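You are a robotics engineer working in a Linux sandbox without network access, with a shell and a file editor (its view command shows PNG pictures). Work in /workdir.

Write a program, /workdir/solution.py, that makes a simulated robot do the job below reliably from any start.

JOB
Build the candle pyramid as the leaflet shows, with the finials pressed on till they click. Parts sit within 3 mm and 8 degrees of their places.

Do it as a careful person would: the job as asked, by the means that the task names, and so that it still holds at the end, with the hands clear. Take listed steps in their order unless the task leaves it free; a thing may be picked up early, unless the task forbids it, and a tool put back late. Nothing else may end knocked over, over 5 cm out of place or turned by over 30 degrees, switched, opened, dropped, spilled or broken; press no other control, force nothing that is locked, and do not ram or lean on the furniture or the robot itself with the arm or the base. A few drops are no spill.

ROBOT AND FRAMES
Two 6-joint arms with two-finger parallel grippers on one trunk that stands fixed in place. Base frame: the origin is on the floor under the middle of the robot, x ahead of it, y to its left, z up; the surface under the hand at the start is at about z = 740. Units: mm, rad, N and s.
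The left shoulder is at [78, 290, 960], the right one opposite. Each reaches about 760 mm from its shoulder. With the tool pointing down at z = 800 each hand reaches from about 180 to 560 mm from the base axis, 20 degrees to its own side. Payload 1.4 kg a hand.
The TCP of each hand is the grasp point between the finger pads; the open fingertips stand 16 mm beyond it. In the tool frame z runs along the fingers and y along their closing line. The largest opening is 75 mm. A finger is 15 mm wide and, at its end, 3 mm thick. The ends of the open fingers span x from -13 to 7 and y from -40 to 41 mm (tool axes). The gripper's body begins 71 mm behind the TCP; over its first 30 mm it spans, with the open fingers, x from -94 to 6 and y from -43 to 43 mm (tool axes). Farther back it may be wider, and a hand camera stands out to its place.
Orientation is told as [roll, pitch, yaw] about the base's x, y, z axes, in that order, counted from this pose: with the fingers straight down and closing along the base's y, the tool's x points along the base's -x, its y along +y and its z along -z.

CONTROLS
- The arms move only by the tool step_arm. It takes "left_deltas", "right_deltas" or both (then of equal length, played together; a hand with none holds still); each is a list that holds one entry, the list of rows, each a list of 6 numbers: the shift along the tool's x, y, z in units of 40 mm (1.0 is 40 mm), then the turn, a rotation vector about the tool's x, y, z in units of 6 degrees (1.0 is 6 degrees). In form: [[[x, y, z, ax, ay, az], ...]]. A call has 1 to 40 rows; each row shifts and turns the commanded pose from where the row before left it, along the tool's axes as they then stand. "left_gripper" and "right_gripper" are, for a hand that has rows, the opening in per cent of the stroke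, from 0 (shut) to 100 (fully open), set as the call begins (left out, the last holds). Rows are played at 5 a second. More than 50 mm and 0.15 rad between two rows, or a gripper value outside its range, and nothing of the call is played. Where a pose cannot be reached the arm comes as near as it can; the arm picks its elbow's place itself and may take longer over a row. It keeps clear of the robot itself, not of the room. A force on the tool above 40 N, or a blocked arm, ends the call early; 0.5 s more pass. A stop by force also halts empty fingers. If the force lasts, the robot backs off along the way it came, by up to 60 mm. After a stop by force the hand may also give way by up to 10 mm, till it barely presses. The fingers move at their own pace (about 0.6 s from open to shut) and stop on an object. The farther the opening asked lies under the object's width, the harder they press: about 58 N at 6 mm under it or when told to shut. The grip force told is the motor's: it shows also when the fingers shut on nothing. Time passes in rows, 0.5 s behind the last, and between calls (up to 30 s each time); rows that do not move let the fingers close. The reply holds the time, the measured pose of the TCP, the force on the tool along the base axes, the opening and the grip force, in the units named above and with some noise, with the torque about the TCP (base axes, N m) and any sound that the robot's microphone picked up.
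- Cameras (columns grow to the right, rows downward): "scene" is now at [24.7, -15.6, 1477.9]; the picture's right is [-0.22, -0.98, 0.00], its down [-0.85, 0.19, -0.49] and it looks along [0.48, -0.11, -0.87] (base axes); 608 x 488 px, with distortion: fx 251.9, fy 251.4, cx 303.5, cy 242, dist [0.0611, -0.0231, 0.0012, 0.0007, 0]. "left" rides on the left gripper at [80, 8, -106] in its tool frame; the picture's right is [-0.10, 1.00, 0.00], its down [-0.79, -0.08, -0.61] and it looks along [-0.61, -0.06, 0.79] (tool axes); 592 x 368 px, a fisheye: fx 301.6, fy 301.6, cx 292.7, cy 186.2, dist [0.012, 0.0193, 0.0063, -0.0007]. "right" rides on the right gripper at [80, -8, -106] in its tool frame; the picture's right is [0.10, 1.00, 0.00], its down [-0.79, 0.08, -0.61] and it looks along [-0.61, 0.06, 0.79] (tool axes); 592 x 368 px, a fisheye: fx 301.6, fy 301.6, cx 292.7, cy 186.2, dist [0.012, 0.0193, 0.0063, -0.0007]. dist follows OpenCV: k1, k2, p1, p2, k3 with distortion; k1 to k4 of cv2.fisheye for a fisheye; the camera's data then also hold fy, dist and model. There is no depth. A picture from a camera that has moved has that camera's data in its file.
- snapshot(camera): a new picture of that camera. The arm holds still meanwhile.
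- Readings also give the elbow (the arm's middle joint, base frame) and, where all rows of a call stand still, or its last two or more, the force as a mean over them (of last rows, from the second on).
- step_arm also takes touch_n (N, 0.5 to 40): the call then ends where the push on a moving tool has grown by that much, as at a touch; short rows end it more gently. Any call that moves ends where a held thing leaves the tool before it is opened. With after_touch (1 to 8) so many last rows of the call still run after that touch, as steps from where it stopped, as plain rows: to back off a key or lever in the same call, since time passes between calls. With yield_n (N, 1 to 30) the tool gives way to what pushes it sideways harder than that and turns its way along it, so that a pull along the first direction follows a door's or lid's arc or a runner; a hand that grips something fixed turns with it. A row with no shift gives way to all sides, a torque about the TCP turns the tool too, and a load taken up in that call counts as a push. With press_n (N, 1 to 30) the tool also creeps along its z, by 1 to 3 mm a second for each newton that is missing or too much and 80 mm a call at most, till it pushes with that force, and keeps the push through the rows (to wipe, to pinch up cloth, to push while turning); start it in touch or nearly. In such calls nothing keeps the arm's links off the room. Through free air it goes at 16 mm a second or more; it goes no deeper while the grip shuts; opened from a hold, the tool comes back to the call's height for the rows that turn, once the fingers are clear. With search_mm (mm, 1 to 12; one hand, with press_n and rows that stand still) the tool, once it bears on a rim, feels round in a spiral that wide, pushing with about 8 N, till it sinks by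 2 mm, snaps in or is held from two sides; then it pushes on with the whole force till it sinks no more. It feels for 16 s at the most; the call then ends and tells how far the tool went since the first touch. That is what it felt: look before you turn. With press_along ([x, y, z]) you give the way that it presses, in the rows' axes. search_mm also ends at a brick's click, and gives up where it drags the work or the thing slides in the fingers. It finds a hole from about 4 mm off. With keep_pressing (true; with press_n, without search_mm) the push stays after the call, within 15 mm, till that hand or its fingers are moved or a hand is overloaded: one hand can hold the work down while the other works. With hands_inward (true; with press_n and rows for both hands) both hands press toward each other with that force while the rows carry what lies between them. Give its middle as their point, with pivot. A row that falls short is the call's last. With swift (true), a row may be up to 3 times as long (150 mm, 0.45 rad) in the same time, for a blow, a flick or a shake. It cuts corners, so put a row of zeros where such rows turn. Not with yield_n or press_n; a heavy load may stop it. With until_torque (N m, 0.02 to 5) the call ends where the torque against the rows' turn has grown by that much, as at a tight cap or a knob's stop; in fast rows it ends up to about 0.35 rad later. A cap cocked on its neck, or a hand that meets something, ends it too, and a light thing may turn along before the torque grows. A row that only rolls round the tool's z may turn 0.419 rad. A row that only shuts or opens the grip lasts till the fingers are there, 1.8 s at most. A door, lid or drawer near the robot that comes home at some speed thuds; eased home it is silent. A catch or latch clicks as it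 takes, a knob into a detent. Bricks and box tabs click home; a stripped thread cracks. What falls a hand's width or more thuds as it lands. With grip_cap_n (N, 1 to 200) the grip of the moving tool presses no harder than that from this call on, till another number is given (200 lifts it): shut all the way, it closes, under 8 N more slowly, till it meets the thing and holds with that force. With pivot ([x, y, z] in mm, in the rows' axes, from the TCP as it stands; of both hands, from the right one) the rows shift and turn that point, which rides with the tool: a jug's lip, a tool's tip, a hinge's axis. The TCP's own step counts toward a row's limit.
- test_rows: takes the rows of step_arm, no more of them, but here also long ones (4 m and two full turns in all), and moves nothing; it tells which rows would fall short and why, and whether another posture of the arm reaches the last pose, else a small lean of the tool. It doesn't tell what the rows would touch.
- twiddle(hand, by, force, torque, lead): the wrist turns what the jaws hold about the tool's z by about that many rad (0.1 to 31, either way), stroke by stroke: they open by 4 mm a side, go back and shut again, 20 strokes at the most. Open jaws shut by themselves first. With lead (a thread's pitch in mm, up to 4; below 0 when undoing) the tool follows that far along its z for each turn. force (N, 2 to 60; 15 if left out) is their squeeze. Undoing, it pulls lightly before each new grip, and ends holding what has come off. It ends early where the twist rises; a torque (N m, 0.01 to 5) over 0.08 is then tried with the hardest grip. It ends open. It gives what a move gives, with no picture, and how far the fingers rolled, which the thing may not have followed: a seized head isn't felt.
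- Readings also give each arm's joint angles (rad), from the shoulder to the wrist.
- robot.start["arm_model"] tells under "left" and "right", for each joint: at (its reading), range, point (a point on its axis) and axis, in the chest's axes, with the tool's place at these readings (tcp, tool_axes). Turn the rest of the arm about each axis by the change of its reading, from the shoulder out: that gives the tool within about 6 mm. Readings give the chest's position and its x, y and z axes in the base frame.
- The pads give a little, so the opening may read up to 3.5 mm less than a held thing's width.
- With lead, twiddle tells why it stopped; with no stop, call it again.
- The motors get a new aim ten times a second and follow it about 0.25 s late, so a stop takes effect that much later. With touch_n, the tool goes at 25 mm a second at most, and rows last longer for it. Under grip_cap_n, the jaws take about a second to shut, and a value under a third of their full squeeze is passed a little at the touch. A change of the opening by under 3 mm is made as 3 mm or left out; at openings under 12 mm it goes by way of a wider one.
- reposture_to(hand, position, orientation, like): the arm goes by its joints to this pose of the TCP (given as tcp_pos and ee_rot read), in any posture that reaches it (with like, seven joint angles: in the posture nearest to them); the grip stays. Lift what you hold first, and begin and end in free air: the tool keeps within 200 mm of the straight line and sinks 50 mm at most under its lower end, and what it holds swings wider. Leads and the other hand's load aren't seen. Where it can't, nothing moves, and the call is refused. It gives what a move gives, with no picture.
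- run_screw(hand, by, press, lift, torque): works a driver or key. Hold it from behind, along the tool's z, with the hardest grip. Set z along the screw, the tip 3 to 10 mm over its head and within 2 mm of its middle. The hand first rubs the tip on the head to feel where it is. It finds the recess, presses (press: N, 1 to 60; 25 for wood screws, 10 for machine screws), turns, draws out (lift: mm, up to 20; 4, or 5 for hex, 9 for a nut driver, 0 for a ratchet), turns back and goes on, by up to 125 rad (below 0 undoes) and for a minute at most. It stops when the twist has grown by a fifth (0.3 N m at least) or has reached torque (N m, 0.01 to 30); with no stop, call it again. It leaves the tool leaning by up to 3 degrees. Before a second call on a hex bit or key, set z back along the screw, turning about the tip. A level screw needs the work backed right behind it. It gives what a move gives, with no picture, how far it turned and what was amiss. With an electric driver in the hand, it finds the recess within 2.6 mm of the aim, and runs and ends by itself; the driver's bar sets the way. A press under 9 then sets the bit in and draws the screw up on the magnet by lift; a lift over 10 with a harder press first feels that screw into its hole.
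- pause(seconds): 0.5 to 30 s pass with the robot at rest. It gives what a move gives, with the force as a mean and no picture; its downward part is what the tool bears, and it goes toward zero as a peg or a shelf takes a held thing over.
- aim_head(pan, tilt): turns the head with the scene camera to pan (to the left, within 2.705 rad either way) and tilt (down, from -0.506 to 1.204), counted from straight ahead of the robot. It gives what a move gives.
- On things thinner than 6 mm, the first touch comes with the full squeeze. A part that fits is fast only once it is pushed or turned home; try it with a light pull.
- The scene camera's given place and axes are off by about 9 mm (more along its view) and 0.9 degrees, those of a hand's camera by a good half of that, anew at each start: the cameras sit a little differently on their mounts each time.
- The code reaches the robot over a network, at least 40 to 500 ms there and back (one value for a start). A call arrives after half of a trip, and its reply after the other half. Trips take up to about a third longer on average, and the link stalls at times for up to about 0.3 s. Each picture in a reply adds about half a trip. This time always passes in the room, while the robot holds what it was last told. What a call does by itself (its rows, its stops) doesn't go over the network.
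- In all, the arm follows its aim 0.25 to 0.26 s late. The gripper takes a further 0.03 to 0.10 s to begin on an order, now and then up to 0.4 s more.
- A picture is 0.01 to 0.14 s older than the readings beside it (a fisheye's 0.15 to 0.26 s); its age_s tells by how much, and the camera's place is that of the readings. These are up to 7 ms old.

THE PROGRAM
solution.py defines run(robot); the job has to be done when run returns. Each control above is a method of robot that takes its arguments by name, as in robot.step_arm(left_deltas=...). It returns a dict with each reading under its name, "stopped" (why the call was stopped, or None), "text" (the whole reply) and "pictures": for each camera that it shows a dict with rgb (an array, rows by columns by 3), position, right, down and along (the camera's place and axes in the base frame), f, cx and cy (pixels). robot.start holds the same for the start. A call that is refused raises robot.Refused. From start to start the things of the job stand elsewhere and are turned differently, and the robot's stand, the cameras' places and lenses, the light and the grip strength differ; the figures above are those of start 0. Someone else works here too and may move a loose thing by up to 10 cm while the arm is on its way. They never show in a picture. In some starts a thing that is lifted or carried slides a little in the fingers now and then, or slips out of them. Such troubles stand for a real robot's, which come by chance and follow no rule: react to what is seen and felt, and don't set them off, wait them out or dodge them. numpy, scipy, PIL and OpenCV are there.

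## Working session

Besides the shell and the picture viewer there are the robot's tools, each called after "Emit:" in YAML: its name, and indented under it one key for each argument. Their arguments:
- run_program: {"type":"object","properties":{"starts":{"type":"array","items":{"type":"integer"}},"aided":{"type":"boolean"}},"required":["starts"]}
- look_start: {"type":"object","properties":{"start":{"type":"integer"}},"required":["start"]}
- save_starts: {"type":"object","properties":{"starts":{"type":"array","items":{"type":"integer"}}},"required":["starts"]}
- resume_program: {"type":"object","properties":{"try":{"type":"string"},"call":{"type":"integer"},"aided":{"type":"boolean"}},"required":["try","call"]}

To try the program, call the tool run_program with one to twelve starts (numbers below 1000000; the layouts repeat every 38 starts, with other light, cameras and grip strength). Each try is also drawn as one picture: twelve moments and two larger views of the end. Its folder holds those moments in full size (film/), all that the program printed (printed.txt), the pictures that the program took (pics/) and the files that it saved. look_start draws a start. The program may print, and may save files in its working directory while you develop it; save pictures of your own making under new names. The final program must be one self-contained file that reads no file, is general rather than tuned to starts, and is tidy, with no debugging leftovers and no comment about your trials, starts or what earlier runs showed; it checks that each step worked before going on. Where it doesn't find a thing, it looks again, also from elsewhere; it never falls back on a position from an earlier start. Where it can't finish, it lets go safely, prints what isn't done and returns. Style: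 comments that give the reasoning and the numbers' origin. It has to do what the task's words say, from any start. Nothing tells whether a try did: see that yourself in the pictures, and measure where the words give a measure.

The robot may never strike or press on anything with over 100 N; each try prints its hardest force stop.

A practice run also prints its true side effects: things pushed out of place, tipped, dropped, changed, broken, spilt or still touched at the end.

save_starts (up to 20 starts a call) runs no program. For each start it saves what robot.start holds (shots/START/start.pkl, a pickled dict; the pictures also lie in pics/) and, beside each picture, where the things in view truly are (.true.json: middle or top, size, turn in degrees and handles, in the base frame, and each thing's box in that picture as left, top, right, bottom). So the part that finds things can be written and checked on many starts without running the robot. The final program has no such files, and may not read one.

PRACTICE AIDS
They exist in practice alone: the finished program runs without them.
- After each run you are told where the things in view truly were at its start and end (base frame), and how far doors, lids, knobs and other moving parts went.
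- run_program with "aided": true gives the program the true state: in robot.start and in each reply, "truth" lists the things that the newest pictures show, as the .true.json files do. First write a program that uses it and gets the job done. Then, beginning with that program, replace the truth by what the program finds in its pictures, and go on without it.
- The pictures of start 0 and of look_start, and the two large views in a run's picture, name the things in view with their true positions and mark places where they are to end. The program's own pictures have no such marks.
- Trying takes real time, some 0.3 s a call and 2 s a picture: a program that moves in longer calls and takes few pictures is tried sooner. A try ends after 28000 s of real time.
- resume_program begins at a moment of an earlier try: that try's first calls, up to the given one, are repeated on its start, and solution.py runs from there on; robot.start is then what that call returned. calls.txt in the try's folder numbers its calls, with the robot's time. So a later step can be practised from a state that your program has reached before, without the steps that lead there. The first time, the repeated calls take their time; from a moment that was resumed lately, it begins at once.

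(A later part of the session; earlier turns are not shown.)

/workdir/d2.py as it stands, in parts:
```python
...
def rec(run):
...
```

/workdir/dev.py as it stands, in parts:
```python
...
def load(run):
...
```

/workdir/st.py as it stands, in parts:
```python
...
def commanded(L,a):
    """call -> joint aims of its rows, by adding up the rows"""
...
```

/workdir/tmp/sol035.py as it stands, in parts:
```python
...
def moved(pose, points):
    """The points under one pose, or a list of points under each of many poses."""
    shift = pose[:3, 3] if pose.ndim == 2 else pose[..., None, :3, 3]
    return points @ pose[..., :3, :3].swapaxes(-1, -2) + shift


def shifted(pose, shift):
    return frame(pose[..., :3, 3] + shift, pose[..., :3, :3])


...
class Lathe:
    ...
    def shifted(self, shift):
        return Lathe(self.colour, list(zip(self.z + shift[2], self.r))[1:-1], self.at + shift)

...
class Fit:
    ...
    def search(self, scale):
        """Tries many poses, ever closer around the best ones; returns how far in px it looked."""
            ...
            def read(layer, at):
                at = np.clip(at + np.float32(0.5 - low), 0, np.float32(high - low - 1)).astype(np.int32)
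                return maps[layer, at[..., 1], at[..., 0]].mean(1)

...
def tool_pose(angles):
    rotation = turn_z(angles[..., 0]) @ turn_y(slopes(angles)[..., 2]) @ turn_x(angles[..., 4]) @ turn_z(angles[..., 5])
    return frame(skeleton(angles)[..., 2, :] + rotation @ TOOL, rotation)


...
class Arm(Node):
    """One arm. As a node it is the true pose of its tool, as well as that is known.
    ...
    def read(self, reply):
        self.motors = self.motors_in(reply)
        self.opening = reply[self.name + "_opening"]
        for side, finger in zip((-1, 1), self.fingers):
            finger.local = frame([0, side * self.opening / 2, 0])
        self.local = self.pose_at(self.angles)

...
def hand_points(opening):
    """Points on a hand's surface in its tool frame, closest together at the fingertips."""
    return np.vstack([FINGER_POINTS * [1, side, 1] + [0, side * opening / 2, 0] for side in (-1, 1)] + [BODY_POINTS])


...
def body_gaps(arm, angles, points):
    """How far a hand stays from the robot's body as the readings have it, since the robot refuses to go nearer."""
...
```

View /workdir/tmp/a.png

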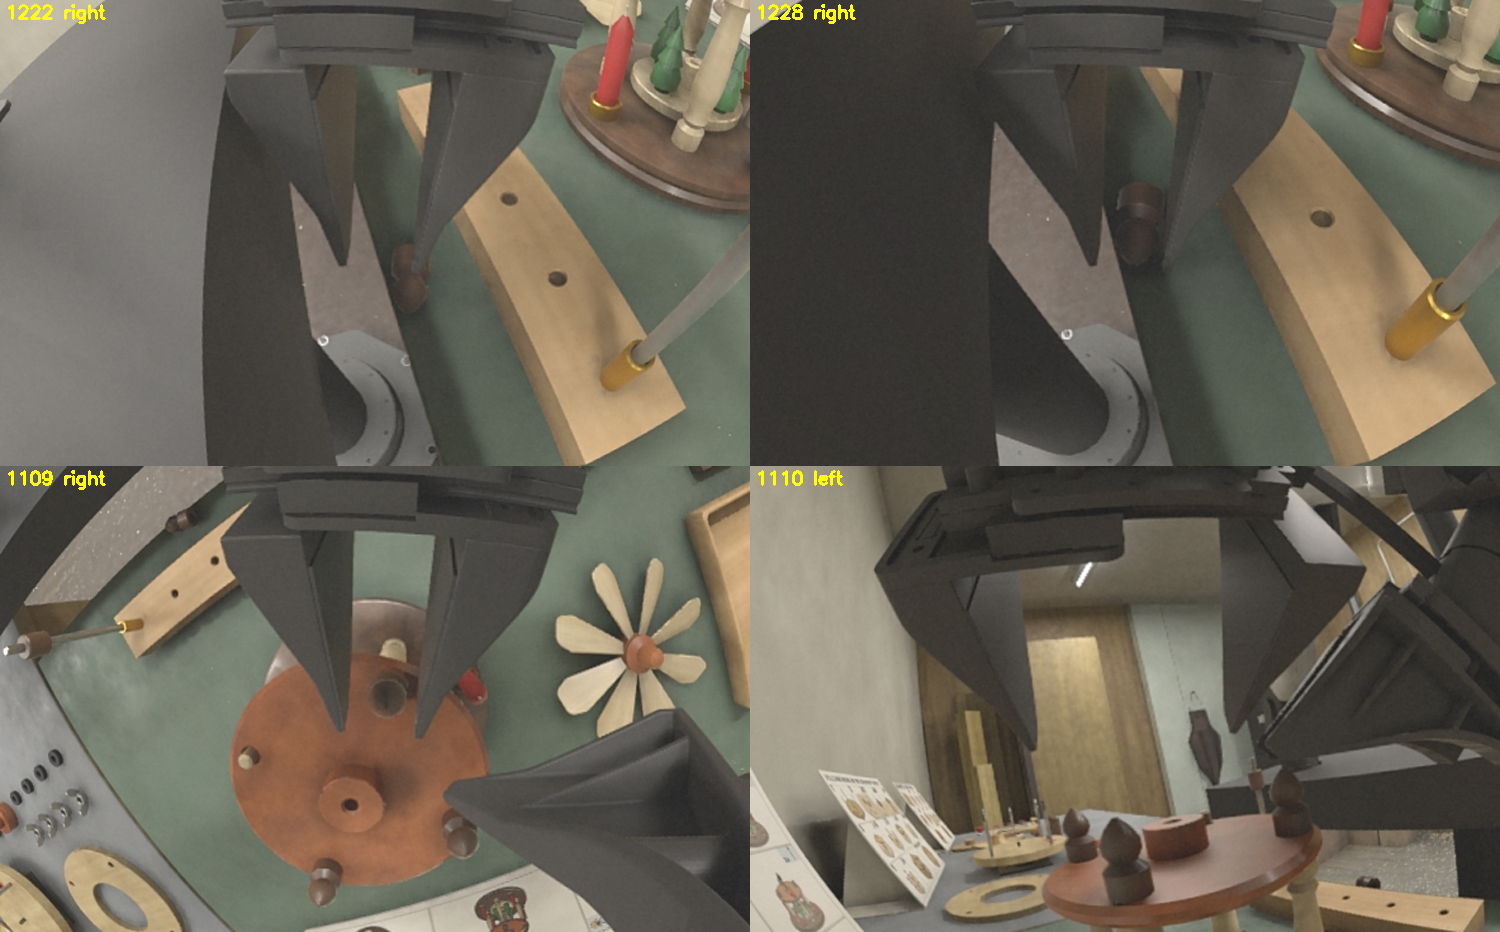

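```bash
cd /workdir && ls runs | sed 's/_.*//' | sort -u | tr '\n' ' '; cat > tmp/q2.py <<'E'
exec(open('/workdir/st.py').read())
F=[];P=[]
for d in sorted(glob.glob('/workdir/runs/03[0-5]_*')):
    run=os.path.basename(d)
    if not os.path.isdir(d) or not os.path.exists(d+'/rec.pkl'): continue
    try: d,L=rec(run)
    except Exception as e: print(run,e); continue
    if L[0][2]['time_s']>1: continue
    class R: start=L[0][2]
    for name in('left','right'):
        a=Arm(R,name); C=commanded(L,a); bad=False
        for c,qs in C.items():
            m=re.search(r'row (\d+):[^)]*body[^)]*short by ([\d.]+) mm',L[c][2]['text'])
            T=shifted(tool_pose(np.array(qs)),[60,300*a.side,960])
            if m: F.append((run,c,a.side,T[-1],qs[-1],L[c][2][name+'_opening'])); print(run,c,name,T[-1][:3,3],'z',T[-1][:3,2],'x',T[-1][:3,0],L[c][2][name+'_opening'])
            else: P+=[(a.side,t,q) for t,q in zip(T,qs) if t[0,3]<330 and t[2,3]<900]
pickle.dump((F,P),open('/workdir/tmp/guard.pkl','wb')); print(len(F),len(P))
E
python tmp/q2.py
```

```text
002 004 005 006 007 008 009 010 011 012 013 014 015 016 017 018 019 020 021 022 023 024 025 026 027 028 029 030 031 032 033 034 035 rp Traceback (most recent call last):
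  File "/workdir/tmp/q2.py", line 15, in <module>
    if m: F.append((run,c,a.side,T[-1],qs[-1],L[c][2][name+'_opening'])); print(run,c,name,T[-1][:3,3],'z',T[-1][:3,2],'x',T[-1][:3,0],L[c][2][name+'_opening'])
                                              ~~~~~~~^^^^^^^^^^^^^^^^^
KeyError: 'left_opening'
```

```bash
cd /workdir && sed -i "s/L\[c\]\[2\]\[name+'_opening'\]/L[c][2].get(name+'_opening')/g" tmp/q2.py && sed -i "s/if m: F.append/if m: print([k for k in L[c][2] if k not in('truth',)][:30] if name+'_opening' not in L[c][2] else '', L[c][2]['text'][:600] if name+'_opening' not in L[c][2] else '',end=''); F.append/" tmp/q2.py && python tmp/q2.py
```

```text
['stopped', 'text', 'left hand would fall short', 'pictures'] left hand would fall short: row 5, 6, 7, 8, 9, 10, 11, 12, 13, 14, 15, 16, 17, 18, 19, 20, 21, 22, 23, 24, 25, 26, 27, 28, 29, 30, 31, 32, 33, 34, 35, 36, 37, 38, 39, 40 (row 5: the arm would meet the robot's body; short by 6.0 mm and 0.0 rad; no clear posture reaches the last pose from here)032_start0 3 left [284.    93.17 835.88] z [ 0.44  0.08 -0.9 ] x [0.88 0.16 0.44] None
['stopped', 'text', 'left hand would fall short', 'pictures'] left hand would fall short: row 31, 32, 33, 34, 35, 36, 37, 38, 39, 40 (row 31: the arm would meet the robot's body; short by 6.0 mm and 0.0 rad; no clear posture reaches the last pose from here)032_start0 4 left [481.9   56.27 732.46] z [ 0.73 -0.16 -0.66] x [ 0.52 -0.48  0.7 ] None
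['stopped', 'text', 'left hand would fall short', 'pictures'] left hand would fall short: row 29, 30, 31, 32, 33, 34, 35, 36, 37, 38, 39, 40 (row 29: the arm would meet the robot's body; short by 6.0 mm and 0.0 rad; no clear posture reaches the last pose from here)032_start0 5 left [760.33 135.53 740.12] z [ 0.76 -0.18 -0.63] x [0.65 0.1  0.76] None
['stopped', 'text', 'left hand would fall short', 'pictures'] left hand would fall short: row 22, 23, 24, 25, 26, 27, 28, 29, 30, 31, 32, 33, 34, 35, 36, 37, 38, 39, 40 (row 22: the arm would meet the robot's body; short by 4.0 mm and 0.0 rad; no clear posture reaches the last pose from here)032_start0 6 left [743.85 384.69 667.18] z [ 0.57  0.33 -0.75] x [ 0.51 -0.86  0.01] None
['stopped', 'text', 'left hand would fall short', 'pictures'] left hand would fall short: row 2, 3, 4, 5, 6, 7, 8, 9, 10, 11, 12, 13, 14, 15, 16, 17, 18, 19, 20, 21, 22, 23, 24, 25, 26, 27, 28, 29, 30, 31, 32, 33, 34, 35, 36, 37, 38, 39, 40 (row 2: the arm would meet the robot's body; short by 4.0 mm and 0.017 rad; no clear posture reaches the last pose from here)032_start0 7 left [715.79 455.2  673.42] z [ 0.41  0.72 -0.55] x [ 0.41 -0.69 -0.6 ] None
['stopped', 'text', 'left hand would fall short', 'pictures'] left hand would fall short: row 32, 33, 34, 35, 36, 37, 38, 39, 40 (row 32: the arm would meet the robot's body; short by 5.0 mm and 0.0 rad; no clear posture reaches the last pose from here)032_start0 8 left [617.78 470.15 522.25] z [ 0.25  0.9  -0.35] x [ 0.51 -0.43 -0.75] None
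['stopped', 'text', 'left hand would fall short', 'pictures'] left hand would fall short: row 30, 31, 32, 33, 34, 35, 36, 37, 38, 39, 40 (row 30: the arm would meet the robot's body; short by 6.0 mm and 0.0 rad; no clear posture reaches the last pose from here)032_start0 9 left [671.54 471.48 661.87] z [0.84 0.48 0.25] x [-0.26  0.76 -0.59] None
['stopped', 'text', 'left hand would fall short', 'pictures'] left hand would fall short: row 2, 3, 4, 5, 6, 7, 8, 9, 10, 11, 12, 13, 14, 15, 16, 17, 18, 19, 20, 21, 22, 23, 24, 25, 26, 27, 28, 29, 30, 31, 32, 33, 34, 35, 36, 37, 38, 39, 40 (row 2: the arm would meet the robot's body; short by 8.0 mm and 0.017 rad; no clear posture reaches the last pose from here)032_start0 10 left [676.55 427.52 733.06] z [0.77 0.31 0.56] x [ 0.31  0.58 -0.75] None
['stopped', 'text', 'left hand would fall short', 'pictures'] left hand would fall short: row 33, 34, 35, 36, 37, 38, 39, 40 (row 33: the arm would meet the robot's body; short by 5.0 mm and 0.0 rad; no clear posture reaches the last pose from here)032_start0 11 left [628.22 506.94 797.51] z [0.6  0.18 0.78] x [ 0.61  0.52 -0.59] None
['stopped', 'text', 'left hand would fall short', 'pictures'] left hand would fall short: row 37, 38, 39, 40 (row 37: the arm would meet the robot's body; short by 5.0 mm and 0.0 rad; no clear posture reaches the last pose from here)032_start0 12 left [638.32 570.64 805.41] z [0.8  0.03 0.6 ] x [ 0.52 -0.53 -0.67] None
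['stopped', 'text', 'left hand would fall short', 'pictures'] left hand would fall short: row 27, 28, 29, 30, 31, 32, 33, 34, 35, 36, 37, 38, 39, 40 (row 27: the arm would meet the robot's body; short by 5.0 mm and 0.0 rad; no clear posture reaches the last pose from here)032_start0 13 left [547.65 463.24 886.39] z [ 0.59 -0.42  0.69] x [-0.58 -0.81  0.01] None
['stopped', 'text', 'left hand would fall short', 'pictures'] left hand would fall short: row 19, 20, 21, 22, 23, 24, 25, 26, 27, 28, 29, 30, 31, 32, 33, 34, 35, 36, 37, 38, 39, 40 (row 19: the arm would meet the robot's body; short by 7.0 mm and 0.0 rad; no clear posture reaches the last pose from here)032_start0 14 left [587.93 509.48 948.72] z [0.32 0.09 0.94] x [ 0.57 -0.82 -0.11] None
['stopped', 'text', 'left hand would fall short', 'pictures'] left hand would fall short: row 32, 33, 34, 35, 36, 37, 38, 39, 40 (row 32: the arm would meet the robot's body; short by 5.0 mm and 0.0 rad; no clear posture reaches the last pose from here)032_start0 15 left [599.79 430.93 987.8 ] z [ 0.36 -0.21  0.91] x [ 0.02 -0.97 -0.23] None
['stopped', 'text', 'left hand would fall short', 'pictures'] left hand would fall short: row 16, 17, 18, 19, 20, 21, 22, 23, 24, 25, 26, 27, 28, 29, 30, 31, 32, 33, 34, 35, 36, 37, 38, 39, 40 (row 16: the arm would meet the robot's body; short by 5.0 mm and 0.0 rad; no clear posture reaches the last pose from here)032_start0 16 left [ 433.88  479.36 1038.74] z [-0.64  0.26  0.73] x [ 0.65 -0.32  0.69] None
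['stopped', 'text', 'left hand would fall short', 'pictures'] left hand would fall short: row 18, 19, 20, 21, 22, 23, 24, 25, 26, 27, 28, 29, 30, 31, 32, 33, 34, 35, 36, 37, 38, 39, 40 (row 18: the arm would meet the robot's body; short by 6.0 mm and 0.0 rad; no clear posture reaches the last pose from here)032_start0 17 left [ 352.99  471.67 1045.33] z [-0.76  0.07  0.65] x [-0.41 -0.81 -0.41] None
['stopped', 'text', 'left hand would fall short', 'pictures'] left hand would fall short: row 32, 33, 34, 35, 36, 37, 38, 39, 40 (row 32: the arm would meet the robot's body; short by 4.0 mm and 0.0 rad; no clear posture reaches the last pose from here)032_start0 18 left [307.13 472.55 967.99] z [-0.95 -0.13  0.29] x [-0.22 -0.37 -0.9 ] None
['stopped', 'text', 'left hand would fall short', 'pictures'] left hand would fall short: row 34, 35, 36, 37, 38, 39, 40 (row 34: the arm would meet the robot's body; short by 4.0 mm and 0.0 rad; no clear posture reaches the last pose from here; it does with the tool turned by [0.157, 0.419, 0.279] rad about the base axes)032_start0 19 left [ 408.91  483.06 1040.48] z [-0.41  0.03  0.91] x [-0.89 -0.23 -0.4 ] None
['stopped', 'text', 'left hand would fall short', 'pictures'] left hand would fall short: row 30, 31, 32, 33, 34, 35, 36, 37, 38, 39, 40 (row 30: the arm would meet the robot's body; short by 3.0 mm and 0.0 rad; no clear posture reaches the last pose from here; it does with the tool turned by [-0.175, -0.192, -0.035] rad about the base axes)032_start0 20 left [ 481.69  386.99 1096.47] z [-0.38 -0.13  0.92] x [-0.24  0.97  0.04] None
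['stopped', 'text', 'left hand would fall short', 'pictures'] left hand would fall short: row 25, 26, 27, 28, 29, 30, 31, 32, 33, 34, 35, 36, 37, 38, 39, 40 (row 25: the arm would meet the robot's body; short by 3.0 mm and 0.0 rad; no clear posture reaches the last pose from here)032_start0 21 left [ 384.53  395.81 1147.3 ] z [-0.68 -0.13  0.72] x [-0.73  0.04 -0.68] None
['stopped', 'text', 'left hand would fall short', 'pictures'] left hand would fall short: row 34, 35, 36, 37, 38, 39, 40 (row 34: the arm would meet the robot's body; short by 3.0 mm and 0.0 rad; no clear posture reaches the last pose from here)032_start0 22 left [ 337.64  352.37 1104.02] z [-0.97  0.13  0.2 ] x [-0.13  0.4  -0.91] None
['stopped', 'text', 'left hand would fall short', 'pictures'] left hand would fall short: row 6, 7, 8, 9, 10, 11, 12, 13, 14, 15, 16, 17, 18, 19, 20, 21, 22, 23, 24, 25, 26, 27, 28, 29, 30, 31, 32, 33, 34, 35, 36, 37, 38, 39, 40 (row 6: the arm would meet the robot's body; short by 6.0 mm and 0.0 rad; no clear posture reaches the last pose from here)032_start0 23 left [ 295.71  477.35 1196.3 ] z [-0.95 -0.07  0.31] x [-0.23  0.82 -0.53] None
['stopped', 'text', 'left hand would fall short', 'pictures'] left hand would fall short: row 27, 28, 29, 30, 31, 32, 33, 34, 35, 36, 37, 38, 39, 40 (row 27: the arm would meet the robot's body; short by 6.0 mm and 0.0 rad; no clear posture reaches the last pose from here)032_start0 24 left [ 312.04  722.88 1442.62] z [-0.28  0.73  0.63] x [-0.92 -0.39  0.05] None
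['stopped', 'text', 'left hand would fall short', 'pictures'] left hand would fall short: row 27, 28, 29, 30, 31, 32, 33, 34, 35, 36, 37, 38, 39, 40 (row 27: the arm would meet the robot's body; short by 6.0 mm and 0.0 rad; no clear posture reaches the last pose from here)032_start0 25 left [ 128.94  973.77 1253.32] z [-0.46  0.89 -0.03] x [0.1  0.09 0.99] None
['stopped', 'text', 'left hand would fall short', 'pictures'] left hand would fall short: row 30, 31, 32, 33, 34, 35, 36, 37, 38, 39, 40 (row 30: the arm would meet the robot's body; short by 4.0 mm and 0.0 rad; no clear posture reaches the last pose from here)032_start0 26 left [  74.92  974.53 1240.84] z [-0.43  0.89 -0.15] x [-0.07  0.14  0.99] None
['stopped', 'text', 'left hand would fall short', 'pictures'] left hand would fall short: row 13, 14, 15, 16, 17, 18, 19, 20, 21, 22, 23, 24, 25, 26, 27, 28, 29, 30, 31, 32, 33, 34, 35, 36, 37, 38, 39, 40 (row 13: the arm would meet the robot's body; short by 4.0 mm and 0.0 rad; no clear posture reaches the last pose from here)032_start0 27 left [ 166.88  970.22 1148.87] z [ 0.42  0.81 -0.41] x [-0.85  0.51  0.13] None
['stopped', 'text', 'left hand would fall short', 'pictures'] left hand would fall short: row 26, 27, 28, 29, 30, 31, 32, 33, 34, 35, 36, 37, 38, 39, 40 (row 26: the arm would meet the robot's body; short by 5.0 mm and 0.0 rad; no clear posture reaches the last pose from here)032_start0 28 left [ 156.65  853.33 1071.37] z [ 0.44  0.6  -0.67] x [-0.04 -0.73 -0.68] None
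['stopped', 'text', 'left hand would fall short', 'pictures'] left hand would fall short: row 26, 27, 28, 29, 30, 31, 32, 33, 34, 35, 36, 37, 38, 39, 40 (row 26: the arm would meet the robot's body; short by 7.0 mm and 0.0 rad; no clear posture reaches the last pose from here)032_start0 30 left [ 216.98 1034.15 1130.47] z [0.53 0.84 0.1 ] x [-0.68  0.49 -0.54] None
['stopped', 'text', 'left hand would fall short', 'pictures'] left hand would fall short: row 26, 27, 28, 29, 30, 31, 32, 33, 34, 35, 36, 37, 38, 39, 40 (row 26: the arm would meet the robot's body; short by 6.0 mm and 0.0 rad; no clear posture reaches the last pose from here)032_start0 31 left [ 243.75 1011.36 1007.21] z [ 0.44  0.73 -0.53] x [0.28 0.44 0.85] None
['stopped', 'text', 'left hand would fall short', 'pictures'] left hand would fall short: row 20, 21, 22, 23, 24, 25, 26, 27, 28, 29, 30, 31, 32, 33, 34, 35, 36, 37, 38, 39, 40 (row 20: the arm would meet the robot's body; short by 6.0 mm and 0.0 rad; no clear posture reaches the last pose from here)032_start0 32 left [ 240.37 1020.13  981.25] z [ 0.38  0.9  -0.23] x [ 0.29 -0.35 -0.89] None
['stopped', 'text', 'left hand would fall short', 'pictures'] left hand would fall short: row 33, 34, 35, 36, 37, 38, 39, 40 (row 33: the arm would meet the robot's body; short by 7.0 mm and 0.0 rad; no clear posture reaches the last pose from here)032_start0 33 left [350.08 991.34 965.9 ] z [ 0.37  0.9  -0.25] x [ 0.44 -0.4  -0.8 ] None
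['stopped', 'text', 'left hand would fall short', 'pictures'] left hand would fall short: row 6, 7, 8, 9, 10, 11, 12, 13, 14, 15, 16, 17, 18, 19, 20, 21, 22, 23, 24, 25, 26, 27, 28, 29, 30, 31, 32, 33, 34, 35, 36, 37, 38, 39, 40 (row 6: the arm would meet the robot's body; short by 6.0 mm and 0.0 rad; no clear posture reaches the last pose from here)032_start0 34 left [ 319.01 1026.36  963.9 ] z [-0.06  0.98 -0.16] x [ 0.96  0.02 -0.28] None
['stopped', 'text', 'left hand would fall short', 'pictures'] left hand would fall short: row 31, 32, 33, 34, 35, 36, 37, 38, 39, 40 (row 31: the arm would meet the robot's body; short by 3.0 mm and 0.0 rad; no clear posture reaches the last pose from here)032_start0 35 left [ 368.99 1013.77  933.65] z [ 0.34  0.94 -0.09] x [ 0.92 -0.31  0.24] None
['stopped', 'text', 'left hand would fall short', 'pictures'] left hand would fall short: row 28, 29, 30, 31, 32, 33, 34, 35, 36, 37, 38, 39, 40 (row 28: the arm would meet the robot's body; short by 5.0 mm and 0.0 rad; no clear posture reaches the last pose from here)032_start0 36 left [ 378.49 1004.64 1018.17] z [0.41 0.91 0.06] x [ 0.3  -0.2   0.93] None
['stopped', 'text', 'left hand would fall short', 'pictures'] left hand would fall short: row 29, 30, 31, 32, 33, 34, 35, 36, 37, 38, 39, 40 (row 29: the arm would meet the robot's body; short by 4.0 mm and 0.0 rad; no clear posture reaches the last pose from here)032_start0 37 left [ 270.78  991.43 1123.55] z [0.08 0.89 0.46] x [-0.7  -0.27  0.66] None
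['stopped', 'text', 'left hand would fall short', 'pictures'] left hand would fall short: row 15, 16, 17, 18, 19, 20, 21, 22, 23, 24, 25, 26, 27, 28, 29, 30, 31, 32, 33, 34, 35, 36, 37, 38, 39, 40 (row 15: the arm would meet the robot's body; short by 4.0 mm and 0.0 rad; no clear posture reaches the last pose from here)032_start0 40 left [ 429.02  960.36 1091.08] z [0.6  0.63 0.49] x [ 0.39  0.31 -0.87] None
['stopped', 'text', 'left hand would fall short', 'pictures'] left hand would fall short: row 18, 19, 20, 21, 22, 23, 24, 25, 26, 27, 28, 29, 30, 31, 32, 33, 34, 35, 36, 37, 38, 39, 40 (row 18: the arm would meet the robot's body; short by 6.0 mm and 0.0 rad; no clear posture reaches the last pose from here)032_start0 41 left [ 425.4   943.57 1119.18] z [0.48 0.7  0.53] x [ 0.88 -0.38 -0.29] None
['stopped', 'text', 'left hand would fall short', 'pictures'] left hand would fall short: row 16, 17, 18, 19, 20, 21, 22, 23, 24, 25, 26, 27, 28, 29, 30, 31, 32, 33, 34, 35, 36, 37, 38, 39, 40 (row 16: the arm would meet the robot's body; short by 5.0 mm and 0.0 rad; no clear posture reaches the last pose from here)032_start0 42 left [ 386.37  994.08 1066.27] z [0.44 0.78 0.45] x [-0.39  0.62 -0.69] None
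['stopped', 'text', 'left hand would fall short', 'pictures'] left hand would fall short: row 29, 30, 31, 32, 33, 34, 35, 36, 37, 38, 39, 40 (row 29: the arm would meet the robot's body; short by 5.0 mm and 0.0 rad; no clear posture reaches the last pose from here)032_start0 43 left [447.49 962.62 931.28] z [ 0.7   0.61 -0.38] x [0.02 0.52 0.85] None
['stopped', 'text', 'left hand would fall short', 'pictures'] left hand would fall short: row 24, 25, 26, 27, 28, 29, 30, 31, 32, 33, 34, 35, 36, 37, 38, 39, 40 (row 24: the arm would meet the robot's body; short by 5.0 mm and 0.0 rad; no clear posture reaches the last pose from here)032_start0 44 left [507.75 904.13 926.67] z [ 0.66  0.63 -0.41] x [ 0.73 -0.4   0.55] None
['stopped', 'text', 'left hand would fall short', 'pictures'] left hand would fall short: row 2, 3, 4, 5, 6, 7, 8, 9, 10, 11, 12, 13, 14, 15, 16, 17, 18, 19, 20, 21, 22, 23, 24, 25, 26, 27, 28, 29, 30, 31, 32, 33, 34, 35, 36, 37, 38, 39, 40 (row 2: the arm would meet the robot's body; short by 11.0 mm and 0.07 rad; no clear posture reaches the last pose from here)032_start0 45 left [369.97 958.21 900.11] z [-0.32  0.88 -0.35] x [ 0.93  0.22 -0.3 ] None
< truncated lines 41-380 >
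...] left hand would fall short: row 16, 17, 18, 19, 20, 21, 22, 23, 24, 25, 26, 27, 28, 29, 30, 31, 32, 33, 34, 35, 36, 37, 38, 39, 40 (row 16: the arm would meet the robot's body; short by 7.0 mm and 0.0 rad; no clear posture reaches the last pose from here)032_start0 443 left [109.75 449.17 658.61] z [-0.09 -0.92  0.39] x [-0.17 -0.37 -0.91] None
['stopped', 'text', 'left hand would fall short', 'pictures'] left hand would fall short: row 24, 25, 26, 27, 28, 29, 30, 31, 32, 33, 34, 35, 36, 37, 38, 39, 40 (row 24: the arm would meet the robot's body; short by 6.0 mm and 0.0 rad; no clear posture reaches the last pose from here)032_start0 444 left [ 50.46 459.87 643.49] z [-0.25 -0.93  0.28] x [-0.84  0.06 -0.54] None
['stopped', 'text', 'left hand would fall short', 'pictures'] left hand would fall short: row 2, 3, 4, 5, 6, 7, 8, 9, 10, 11, 12, 13, 14, 15, 16, 17, 18, 19, 20, 21, 22, 23, 24, 25, 26, 27, 28, 29, 30, 31, 32, 33, 34, 35, 36, 37, 38, 39, 40 (row 2: the arm would meet the robot's body; short by 21.0 mm and 0.017 rad; no clear posture reaches the last pose from here)032_start0 447 left [ 70.41 477.27 717.98] z [-0.44 -0.83  0.34] x [0.57 0.04 0.82] None
['stopped', 'text', 'left hand would fall short', 'pictures'] left hand would fall short: row 29, 30, 31, 32, 33, 34, 35, 36, 37, 38, 39, 40 (row 29: the arm would meet the robot's body; short by 5.0 mm and 0.0 rad; no clear posture reaches the last pose from here)032_start0 448 left [ 98.69 571.37 813.41] z [-0.25 -0.56  0.79] x [0.45 0.65 0.61] None
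['stopped', 'text', 'left hand would fall short', 'pictures'] left hand would fall short: row 2, 3, 4, 5, 6, 7, 8, 9, 10, 11, 12, 13, 14, 15, 16, 17, 18, 19, 20, 21, 22, 23, 24, 25, 26, 27, 28, 29, 30, 31, 32, 33, 34, 35, 36, 37, 38, 39, 40 (row 2: the arm would meet the robot's body; short by 18.0 mm and 0.017 rad; no clear posture reaches the last pose from here)032_start0 449 left [ 72.56 511.12 760.  ] z [-0.41 -0.75  0.51] x [0.3  0.42 0.86] None
['stopped', 'text', 'left hand would fall short', 'pictures'] left hand would fall short: row 28, 29, 30, 31, 32, 33, 34, 35, 36, 37, 38, 39, 40 (row 28: the arm would meet the robot's body; short by 6.0 mm and 0.0 rad; no clear posture reaches the last pose from here)032_start0 450 left [ 75.37 518.48 771.02] z [-0.41 -0.72  0.55] x [0.51 0.32 0.8 ] None
['stopped', 'text', 'left hand would fall short', 'pictures'] left hand would fall short: row 31, 32, 33, 34, 35, 36, 37, 38, 39, 40 (row 31: the arm would meet the robot's body; short by 6.0 mm and 0.0 rad; no clear posture reaches the last pose from here)032_start0 451 left [ 80.05 562.4  806.47] z [-0.36 -0.6   0.71] x [0.39 0.6  0.7 ] None
['stopped', 'text', 'left hand would fall short', 'pictures'] left hand would fall short: row 25, 26, 27, 28, 29, 30, 31, 32, 33, 34, 35, 36, 37, 38, 39, 40 (row 25: the arm would meet the robot's body; short by 6.0 mm and 0.0 rad; no clear posture reaches the last pose from here; it does with the tool turned by [0.035, 0.227, -0.122] rad about the base axes)032_start0 453 left [124.49 462.19 692.23] z [ 0.16 -0.92  0.37] x [-0.91 -0.28 -0.31] None
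['stopped', 'text', 'left hand would fall short', 'pictures'] left hand would fall short: row 21, 22, 23, 24, 25, 26, 27, 28, 29, 30, 31, 32, 33, 34, 35, 36, 37, 38, 39, 40 (row 21: the arm would meet the robot's body; short by 4.0 mm and 0.0 rad; no clear posture reaches the last pose from here)032_start0 454 left [ 84.84 547.81 797.82] z [-0.49 -0.39  0.78] x [ 0.52 -0.85 -0.1 ] None
['stopped', 'text', 'left hand would fall short', 'pictures'] left hand would fall short: row 25, 26, 27, 28, 29, 30, 31, 32, 33, 34, 35, 36, 37, 38, 39, 40 (row 25: the arm would meet the robot's body; short by 3.0 mm and 0.0 rad; no clear posture reaches the last pose from here)032_start0 455 left [ 54.53 526.59 755.16] z [-0.51 -0.51  0.69] x [-0.19 -0.72 -0.67] None
['stopped', 'text', 'left hand would fall short', 'pictures'] left hand would fall short: row 21, 22, 23, 24, 25, 26, 27, 28, 29, 30, 31, 32, 33, 34, 35, 36, 37, 38, 39, 40 (row 21: the arm would meet the robot's body; short by 7.0 mm and 0.0 rad; no clear posture reaches the last pose from here)032_start0 456 left [ 88.56 533.94 784.83] z [-0.57 -0.42  0.71] x [ 0.57 -0.82 -0.02] None
['stopped', 'text', 'left hand would fall short', 'pictures'] left hand would fall short: row 19, 20, 21, 22, 23, 24, 25, 26, 27, 28, 29, 30, 31, 32, 33, 34, 35, 36, 37, 38, 39, 40 (row 19: the arm would meet the robot's body; short by 4.0 mm and 0.0 rad; no clear posture reaches the last pose from here)032_start0 457 left [ 24.8  582.84 748.03] z [-0.94 -0.16  0.3 ] x [ 0.34 -0.48  0.81] None
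['stopped', 'text', 'left hand would fall short', 'pictures'] left hand would fall short: row 33, 34, 35, 36, 37, 38, 39, 40 (row 33: the arm would meet the robot's body; short by 4.0 mm and 0.0 rad; no clear posture reaches the last pose from here; it does with the tool turned by [-0.419, 0.209, 0.227] rad about the base axes)032_start0 458 left [100.53 513.15 771.09] z [-0.56 -0.61  0.56] x [ 0.81 -0.55  0.21] None
['stopped', 'text', 'left hand would fall short', 'pictures'] left hand would fall short: row 17, 18, 19, 20, 21, 22, 23, 24, 25, 26, 27, 28, 29, 30, 31, 32, 33, 34, 35, 36, 37, 38, 39, 40 (row 17: the arm would meet the robot's body; short by 3.0 mm and 0.0 rad; no clear posture reaches the last pose from here)032_start0 459 left [ 54.52 502.29 674.33] z [-0.6  -0.73  0.32] x [-0.09 -0.34 -0.94] None
['stopped', 'text', 'left hand would fall short', 'pictures'] left hand would fall short: row 14, 15, 16, 17, 18, 19, 20, 21, 22, 23, 24, 25, 26, 27, 28, 29, 30, 31, 32, 33, 34, 35, 36, 37, 38, 39, 40 (row 14: the arm would meet the robot's body; short by 7.0 mm and 0.0 rad; no clear posture reaches the last pose from here)032_start0 460 left [ 21.11 698.56 789.18] z [-0.81  0.24  0.53] x [-0.23 -0.97  0.09] None
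['stopped', 'text', 'left hand would fall short', 'pictures'] left hand would fall short: row 37, 38, 39, 40 (row 37: the arm would meet the robot's body; short by 3.0 mm and 0.0 rad; no clear posture reaches the last pose from here; it does with the tool turned by [-0.192, 0.175, -0.017] rad about the base axes)032_start0 461 left [ 44.77 719.17 813.97] z [-0.81  0.28  0.51] x [ 0.15 -0.75  0.64] None
['stopped', 'text', 'left hand would fall short', 'pictures'] left hand would fall short: row 14, 15, 16, 17, 18, 19, 20, 21, 22, 23, 24, 25, 26, 27, 28, 29, 30, 31, 32, 33, 34, 35, 36, 37, 38, 39, 40 (row 14: the arm would meet the robot's body; short by 5.0 mm and 0.0 rad; no clear posture reaches the last pose from here)032_start0 462 left [ 37.13 770.75 795.58] z [-0.84  0.22  0.49] x [0.45 0.79 0.42] None
['stopped', 'text', 'left hand would fall short', 'pictures'] left hand would fall short: row 29, 30, 31, 32, 33, 34, 35, 36, 37, 38, 39, 40 (row 29: the arm would meet the robot's body; short by 6.0 mm and 0.0 rad; no clear posture reaches the last pose from here)032_start0 463 left [ 27.79 784.94 790.9 ] z [-0.86  0.22  0.47] x [0.34 0.92 0.2 ] None
['stopped', 'text', 'left hand would fall short', 'pictures'] left hand would fall short: row 2, 3, 4, 5, 6, 7, 8, 9, 10, 11, 12, 13, 14, 15, 16, 17, 18, 19, 20, 21, 22, 23, 24, 25, 26, 27, 28, 29, 30, 31, 32, 33, 34, 35, 36, 37, 38, 39, 40 (row 2: the arm would meet the robot's body; short by 50.0 mm and 0.105 rad; no clear posture reaches the last pose from here)032_start0 464 left [-23.23 665.08 760.6 ] z [-0.91 -0.21  0.37] x [-0.06  0.93  0.36] None
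['stopped', 'text', 'left hand would fall short', 'pictures'] left hand would fall short: row 33, 34, 35, 36, 37, 38, 39, 40 (row 33: the arm would meet the robot's body; short by 4.0 mm and 0.0 rad; no clear posture reaches the last pose from here)032_start0 465 left [ -6.81 754.26 800.46] z [-0.88  0.07  0.47] x [0.26 0.9  0.35] None
['stopped', 'text', 'left hand would fall short', 'pictures'] left hand would fall short: row 24, 25, 26, 27, 28, 29, 30, 31, 32, 33, 34, 35, 36, 37, 38, 39, 40 (row 24: the arm would meet the robot's body; short by 4.0 mm and 0.0 rad; no clear posture reaches the last pose from here)032_start0 467 left [-55.22 664.73 707.64] z [-0.98 -0.16  0.11] x [-0.08  0.85  0.51] None
['stopped', 'text', 'left hand would fall short', 'pictures'] left hand would fall short: row 34, 35, 36, 37, 38, 39, 40 (row 34: the arm would meet the robot's body; short by 6.0 mm and 0.0 rad; no clear posture reaches the last pose from here)032_start0 469 left [ 18.33 685.6  863.2 ] z [-0.69 -0.12  0.71] x [ 0.72 -0.01  0.69] None
['stopped', 'text', 'left hand would fall short', 'pictures'] left hand would fall short: row 17, 18, 19, 20, 21, 22, 23, 24, 25, 26, 27, 28, 29, 30, 31, 32, 33, 34, 35, 36, 37, 38, 39, 40 (row 17: the arm would meet the robot's body; short by 6.0 mm and 0.0 rad; no clear posture reaches the last pose from here)032_start0 470 left [ -4.19 851.78 813.12] z [-0.68  0.32  0.65] x [ 0.16  0.94 -0.29] None
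['stopped', 'text', 'left hand would fall short', 'pictures'] left hand would fall short: row 23, 24, 25, 26, 27, 28, 29, 30, 31, 32, 33, 34, 35, 36, 37, 38, 39, 40 (row 23: the arm would meet the robot's body; short by 5.0 mm and 0.0 rad; no clear posture reaches the last pose from here)032_start0 471 left [-36.72 809.54 821.48] z [-0.64  0.19  0.75] x [-0.41  0.74 -0.53] None
['stopped', 'text', 'left hand would fall short', 'pictures'] left hand would fall short: row 19, 20, 21, 22, 23, 24, 25, 26, 27, 28, 29, 30, 31, 32, 33, 34, 35, 36, 37, 38, 39, 40 (row 19: the arm would meet the robot's body; short by 4.0 mm and 0.0 rad; no clear posture reaches the last pose from here)032_start0 472 left [ 44.85 854.26 855.44] z [-0.36  0.41  0.84] x [0.84 0.54 0.1 ] None
['stopped', 'text', 'left hand would fall short', 'pictures'] left hand would fall short: row 29, 30, 31, 32, 33, 34, 35, 36, 37, 38, 39, 40 (row 29: the arm would meet the robot's body; short by 3.0 mm and 0.0 rad; no clear posture reaches the last pose from here)032_start0 473 left [146.47 816.55 869.12] z [0.22 0.37 0.9 ] x [ 0.96 -0.23 -0.14] None
['stopped', 'text', 'left hand would fall short', 'pictures'] left hand would fall short: row 33, 34, 35, 36, 37, 38, 39, 40 (row 33: the arm would meet the robot's body; short by 4.0 mm and 0.0 rad; no clear posture reaches the last pose from here; it does with the tool turned by [-0.209, 0.14, 0.035] rad about the base axes)032_start0 474 left [169.78 854.13 844.11] z [0.33 0.42 0.84] x [ 0.85  0.25 -0.46] None
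['stopped', 'text', 'left hand would fall short', 'pictures'] left hand would fall short: row 24, 25, 26, 27, 28, 29, 30, 31, 32, 33, 34, 35, 36, 37, 38, 39, 40 (row 24: the arm would meet the robot's body; short by 5.0 mm and 0.0 rad; no clear posture reaches the last pose from here)032_start0 475 left [203.97 781.08 854.87] z [0.58 0.24 0.78] x [ 0.69 -0.66 -0.3 ] None
['stopped', 'text', 'left hand would fall short', 'pictures'] left hand would fall short: row 2, 3, 4, 5, 6, 7, 8, 9, 10, 11, 12, 13, 14, 15, 16, 17, 18, 19, 20, 21, 22, 23, 24, 25, 26, 27, 28, 29, 30, 31, 32, 33, 34, 35, 36, 37, 38, 39, 40 (row 2: the arm would meet the robot's body; short by 17.0 mm and 0.052 rad; no clear posture reaches the last pose from here)032_start0 476 left [ 36.81 834.98 896.72] z [-0.52  0.32  0.79] x [0.85 0.15 0.5 ] None
['stopped', 'text', 'left hand would fall short', 'pictures'] left hand would fall short: row 35, 36, 37, 38, 39, 40 (row 35: the arm would meet the robot's body; short by 5.0 mm and 0.0 rad; no clear posture reaches the last pose from here; it does with the tool turned by [-0.419, 0.244, 0.192] rad about the base axes)032_start0 477 left [118.16 792.23 923.66] z [-0.02  0.21  0.98] x [ 0.94 -0.32  0.09] None
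['stopped', 'text', 'left hand would fall short', 'pictures'] left hand would fall short: row 31, 32, 33, 34, 35, 36, 37, 38, 39, 40 (row 31: the arm would meet the robot's body; short by 4.0 mm and 0.0 rad; no clear posture reaches the last pose from here; it does with the tool turned by [-0.087, 0.524, 0.0] rad about the base axes)032_start0 478 left [135.65 790.19 935.9 ] z [0.04 0.2  0.98] x [ 0.87 -0.5   0.07] None
['stopped', 'text', 'left hand would fall short', 'pictures'] left hand would fall short: row 17, 18, 19, 20, 21, 22, 23, 24, 25, 26, 27, 28, 29, 30, 31, 32, 33, 34, 35, 36, 37, 38, 39, 40 (row 17: the arm would meet the robot's body; short by 5.0 mm and 0.0 rad; no clear posture reaches the last pose from here)032_start0 479 left [ 94.73 770.98 950.94] z [-0.11 -0.15  0.98] x [0.38 0.91 0.18] None
['stopped', 'text', 'left hand would fall short', 'pictures'] left hand would fall short: row 18, 19, 20, 21, 22, 23, 24, 25, 26, 27, 28, 29, 30, 31, 32, 33, 34, 35, 36, 37, 38, 39, 40 (row 18: the arm would meet the robot's body; short by 6.0 mm and 0.0 rad; no clear posture reaches the last pose from here)032_start0 480 left [ 98.3  698.82 950.76] z [ 0.13 -0.43  0.89] x [-0.63  0.66  0.41] None
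['stopped', 'text', 'left hand would fall short', 'pictures'] left hand would fall short: row 10, 11, 12, 13, 14, 15, 16, 17, 18, 19, 20, 21, 22, 23, 24, 25, 26, 27, 28, 29, 30, 31, 32, 33, 34, 35, 36, 37, 38, 39, 40 (row 10: the arm would meet the robot's body; short by 7.0 mm and 0.0 rad; no clear posture reaches the last pose from here)032_start0 482 left [211.51 916.62 897.44] z [0.56 0.63 0.53] x [ 0.42 -0.77  0.48] None
['stopped', 'text', 'left hand would fall short', 'pictures'] left hand would fall short: row 14, 15, 16, 17, 18, 19, 20, 21, 22, 23, 24, 25, 26, 27, 28, 29, 30, 31, 32, 33, 34, 35, 36, 37, 38, 39, 40 (row 14: the arm would meet the robot's body; short by 4.0 mm and 0.0 rad; no clear posture reaches the last pose from here)032_start0 483 left [ 200.57 1005.44  703.51] z [ 0.39  0.86 -0.33] x [0.43 0.15 0.89] None
 034_start16 663 left [ 216.12 -173.03  783.52] z [ 0.   -0.56 -0.83] x [ 0.12  0.82 -0.55] 44.8
 034_start18 412 left [324.5   -3.72 844.92] z [ 0.86 -0.08 -0.5 ] x [-0.48  0.15 -0.86] 74.9
 034_start22 188 left [203.29   3.74 786.51] z [-0.37 -0.62 -0.69] x [ 0.35  0.6  -0.72] 32.4
 035_start41 1169 right [ 194.36 -109.12  802.96] z [-0.15  0.02 -0.99] x [-0.02 -1.   -0.01] 34.9
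 035_start41 1174 right [ 191.16 -107.48  810.77] z [-0.17  0.02 -0.99] x [-0.05 -1.   -0.01] 34.9
 035_start41 1179 right [ 190.97 -106.96  807.49] z [-0.17  0.02 -0.99] x [-0.04 -1.   -0.01] 34.9
 035_start5 174 right [215.87  62.6  762.98] z [-0.57  0.16 -0.8 ] x [ 0.77 -0.23 -0.59] 32.2
 035_start56 653 right [297.03 -94.95 750.78] z [ 0.44  0.24 -0.86] x [-0.75 -0.43 -0.5 ] 12.9
422 8716
```

```bash
cd /workdir && sed -i "s/03\[0-5\]_/03[345]_/; s/if m: print(.*end=''); F.append/if m: F.append/; s/; print(run,c,name.*//" tmp/q2.py && python tmp/q2.py | tail -3 && cat > tmp/q3.py <<'E'
exec(open('/workdir/st.py').read())
F,P=pickle.load(open('/workdir/tmp/guard.pkl','rb'))
class A: pass
def g(side,q,pts): a=A(); a.side=side; return body_gaps(a,q,pts)
def box(T,pts):
    x,y,z=np.moveaxis(moved(T,pts),-1,0); return np.hypot((x-151).clip(0),(z-850).clip(0))
for f in F:
    T=f[3]; d=box(T,hand_points(75)); d2=box(T,hand_points(f[5]))
    print(f[0],f[1],'own %.1f open %.1f | box own %.1f'%(g(f[2],f[4],hand_points(f[5])),g(f[2],f[4],hand_points(75)),d2.min()),hand_points(f[5])[d2.argmin()].round(),'box open %.1f'%d.min(),hand_points(75)[d.argmin()].round(),'axis',box(T,np.array([[-44,0,-s] for s in(30,45,60,75,100)])).round())
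T=np.array([p[1] for p in P])
print('pass open',np.sort(box(T,hand_points(75)).min(1))[[0,5,20,50,100]])
print('pass axis',[np.sort(box(T,np.array([[-44,0,-s]]))[:,0])[[0,5,20]].round().tolist() for s in(30,45,60,75,100)])
E
python tmp/q3.py
```

```text
8 7913
034_start16 663 own 10.9 open -2.0 | box own 14.7 [-31. -47. -65.] box open 0.0 [-32. -62. -63.] axis [60. 60. 60. 63. 72.]
034_start18 412 own 9.0 open 9.0 | box own 9.0 [ 100.  -21. -131.] box open 9.0 [ 100.  -21. -131.] axis [176. 165. 156. 148. 136.]
034_start22 188 own 14.0 open -1.5 | box own 19.1 [-53. -32. -36.] box open 0.8 [-53. -54. -36.] axis [48. 53. 59. 67. 82.]
035_start41 1169 own 5.4 open -6.5 | box own 12.1 [  7.  40. -47.] box open 0.0 [-18.  44.   2.] axis [49. 51. 55. 62. 79.]
035_start41 1174 own 8.3 open -8.7 | box own 11.0 [ -3.  35. -33.] box open 0.0 [ 7. 40. 16.] axis [47. 50. 56. 65. 84.]
035_start41 1179 own 8.3 open -8.8 | box own 10.9 [ -3.  35. -33.] box open 0.0 [ 7. 40. 16.] axis [47. 50. 55. 63. 82.]
035_start5 174 own 11.4 open 6.7 | box own 14.8 [-93.  30. -49.] box open 10.3 [-93.  52. -49.] axis [48. 57. 65. 74. 90.]
035_start56 653 own 2.7 open 2.7 | box own 2.7 [ 100.   21. -131.] box open 2.7 [ 100.   21. -131.] axis [166. 159. 153. 146. 135.]
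pass open [0.   0.   0.   0.   0.56]
pass axis [[48.0, 48.0, 51.0], [53.0, 56.0, 60.0], [61.0, 63.0, 64.0], [64.0, 65.0, 67.0], [67.0, 69.0, 69.0]]
```

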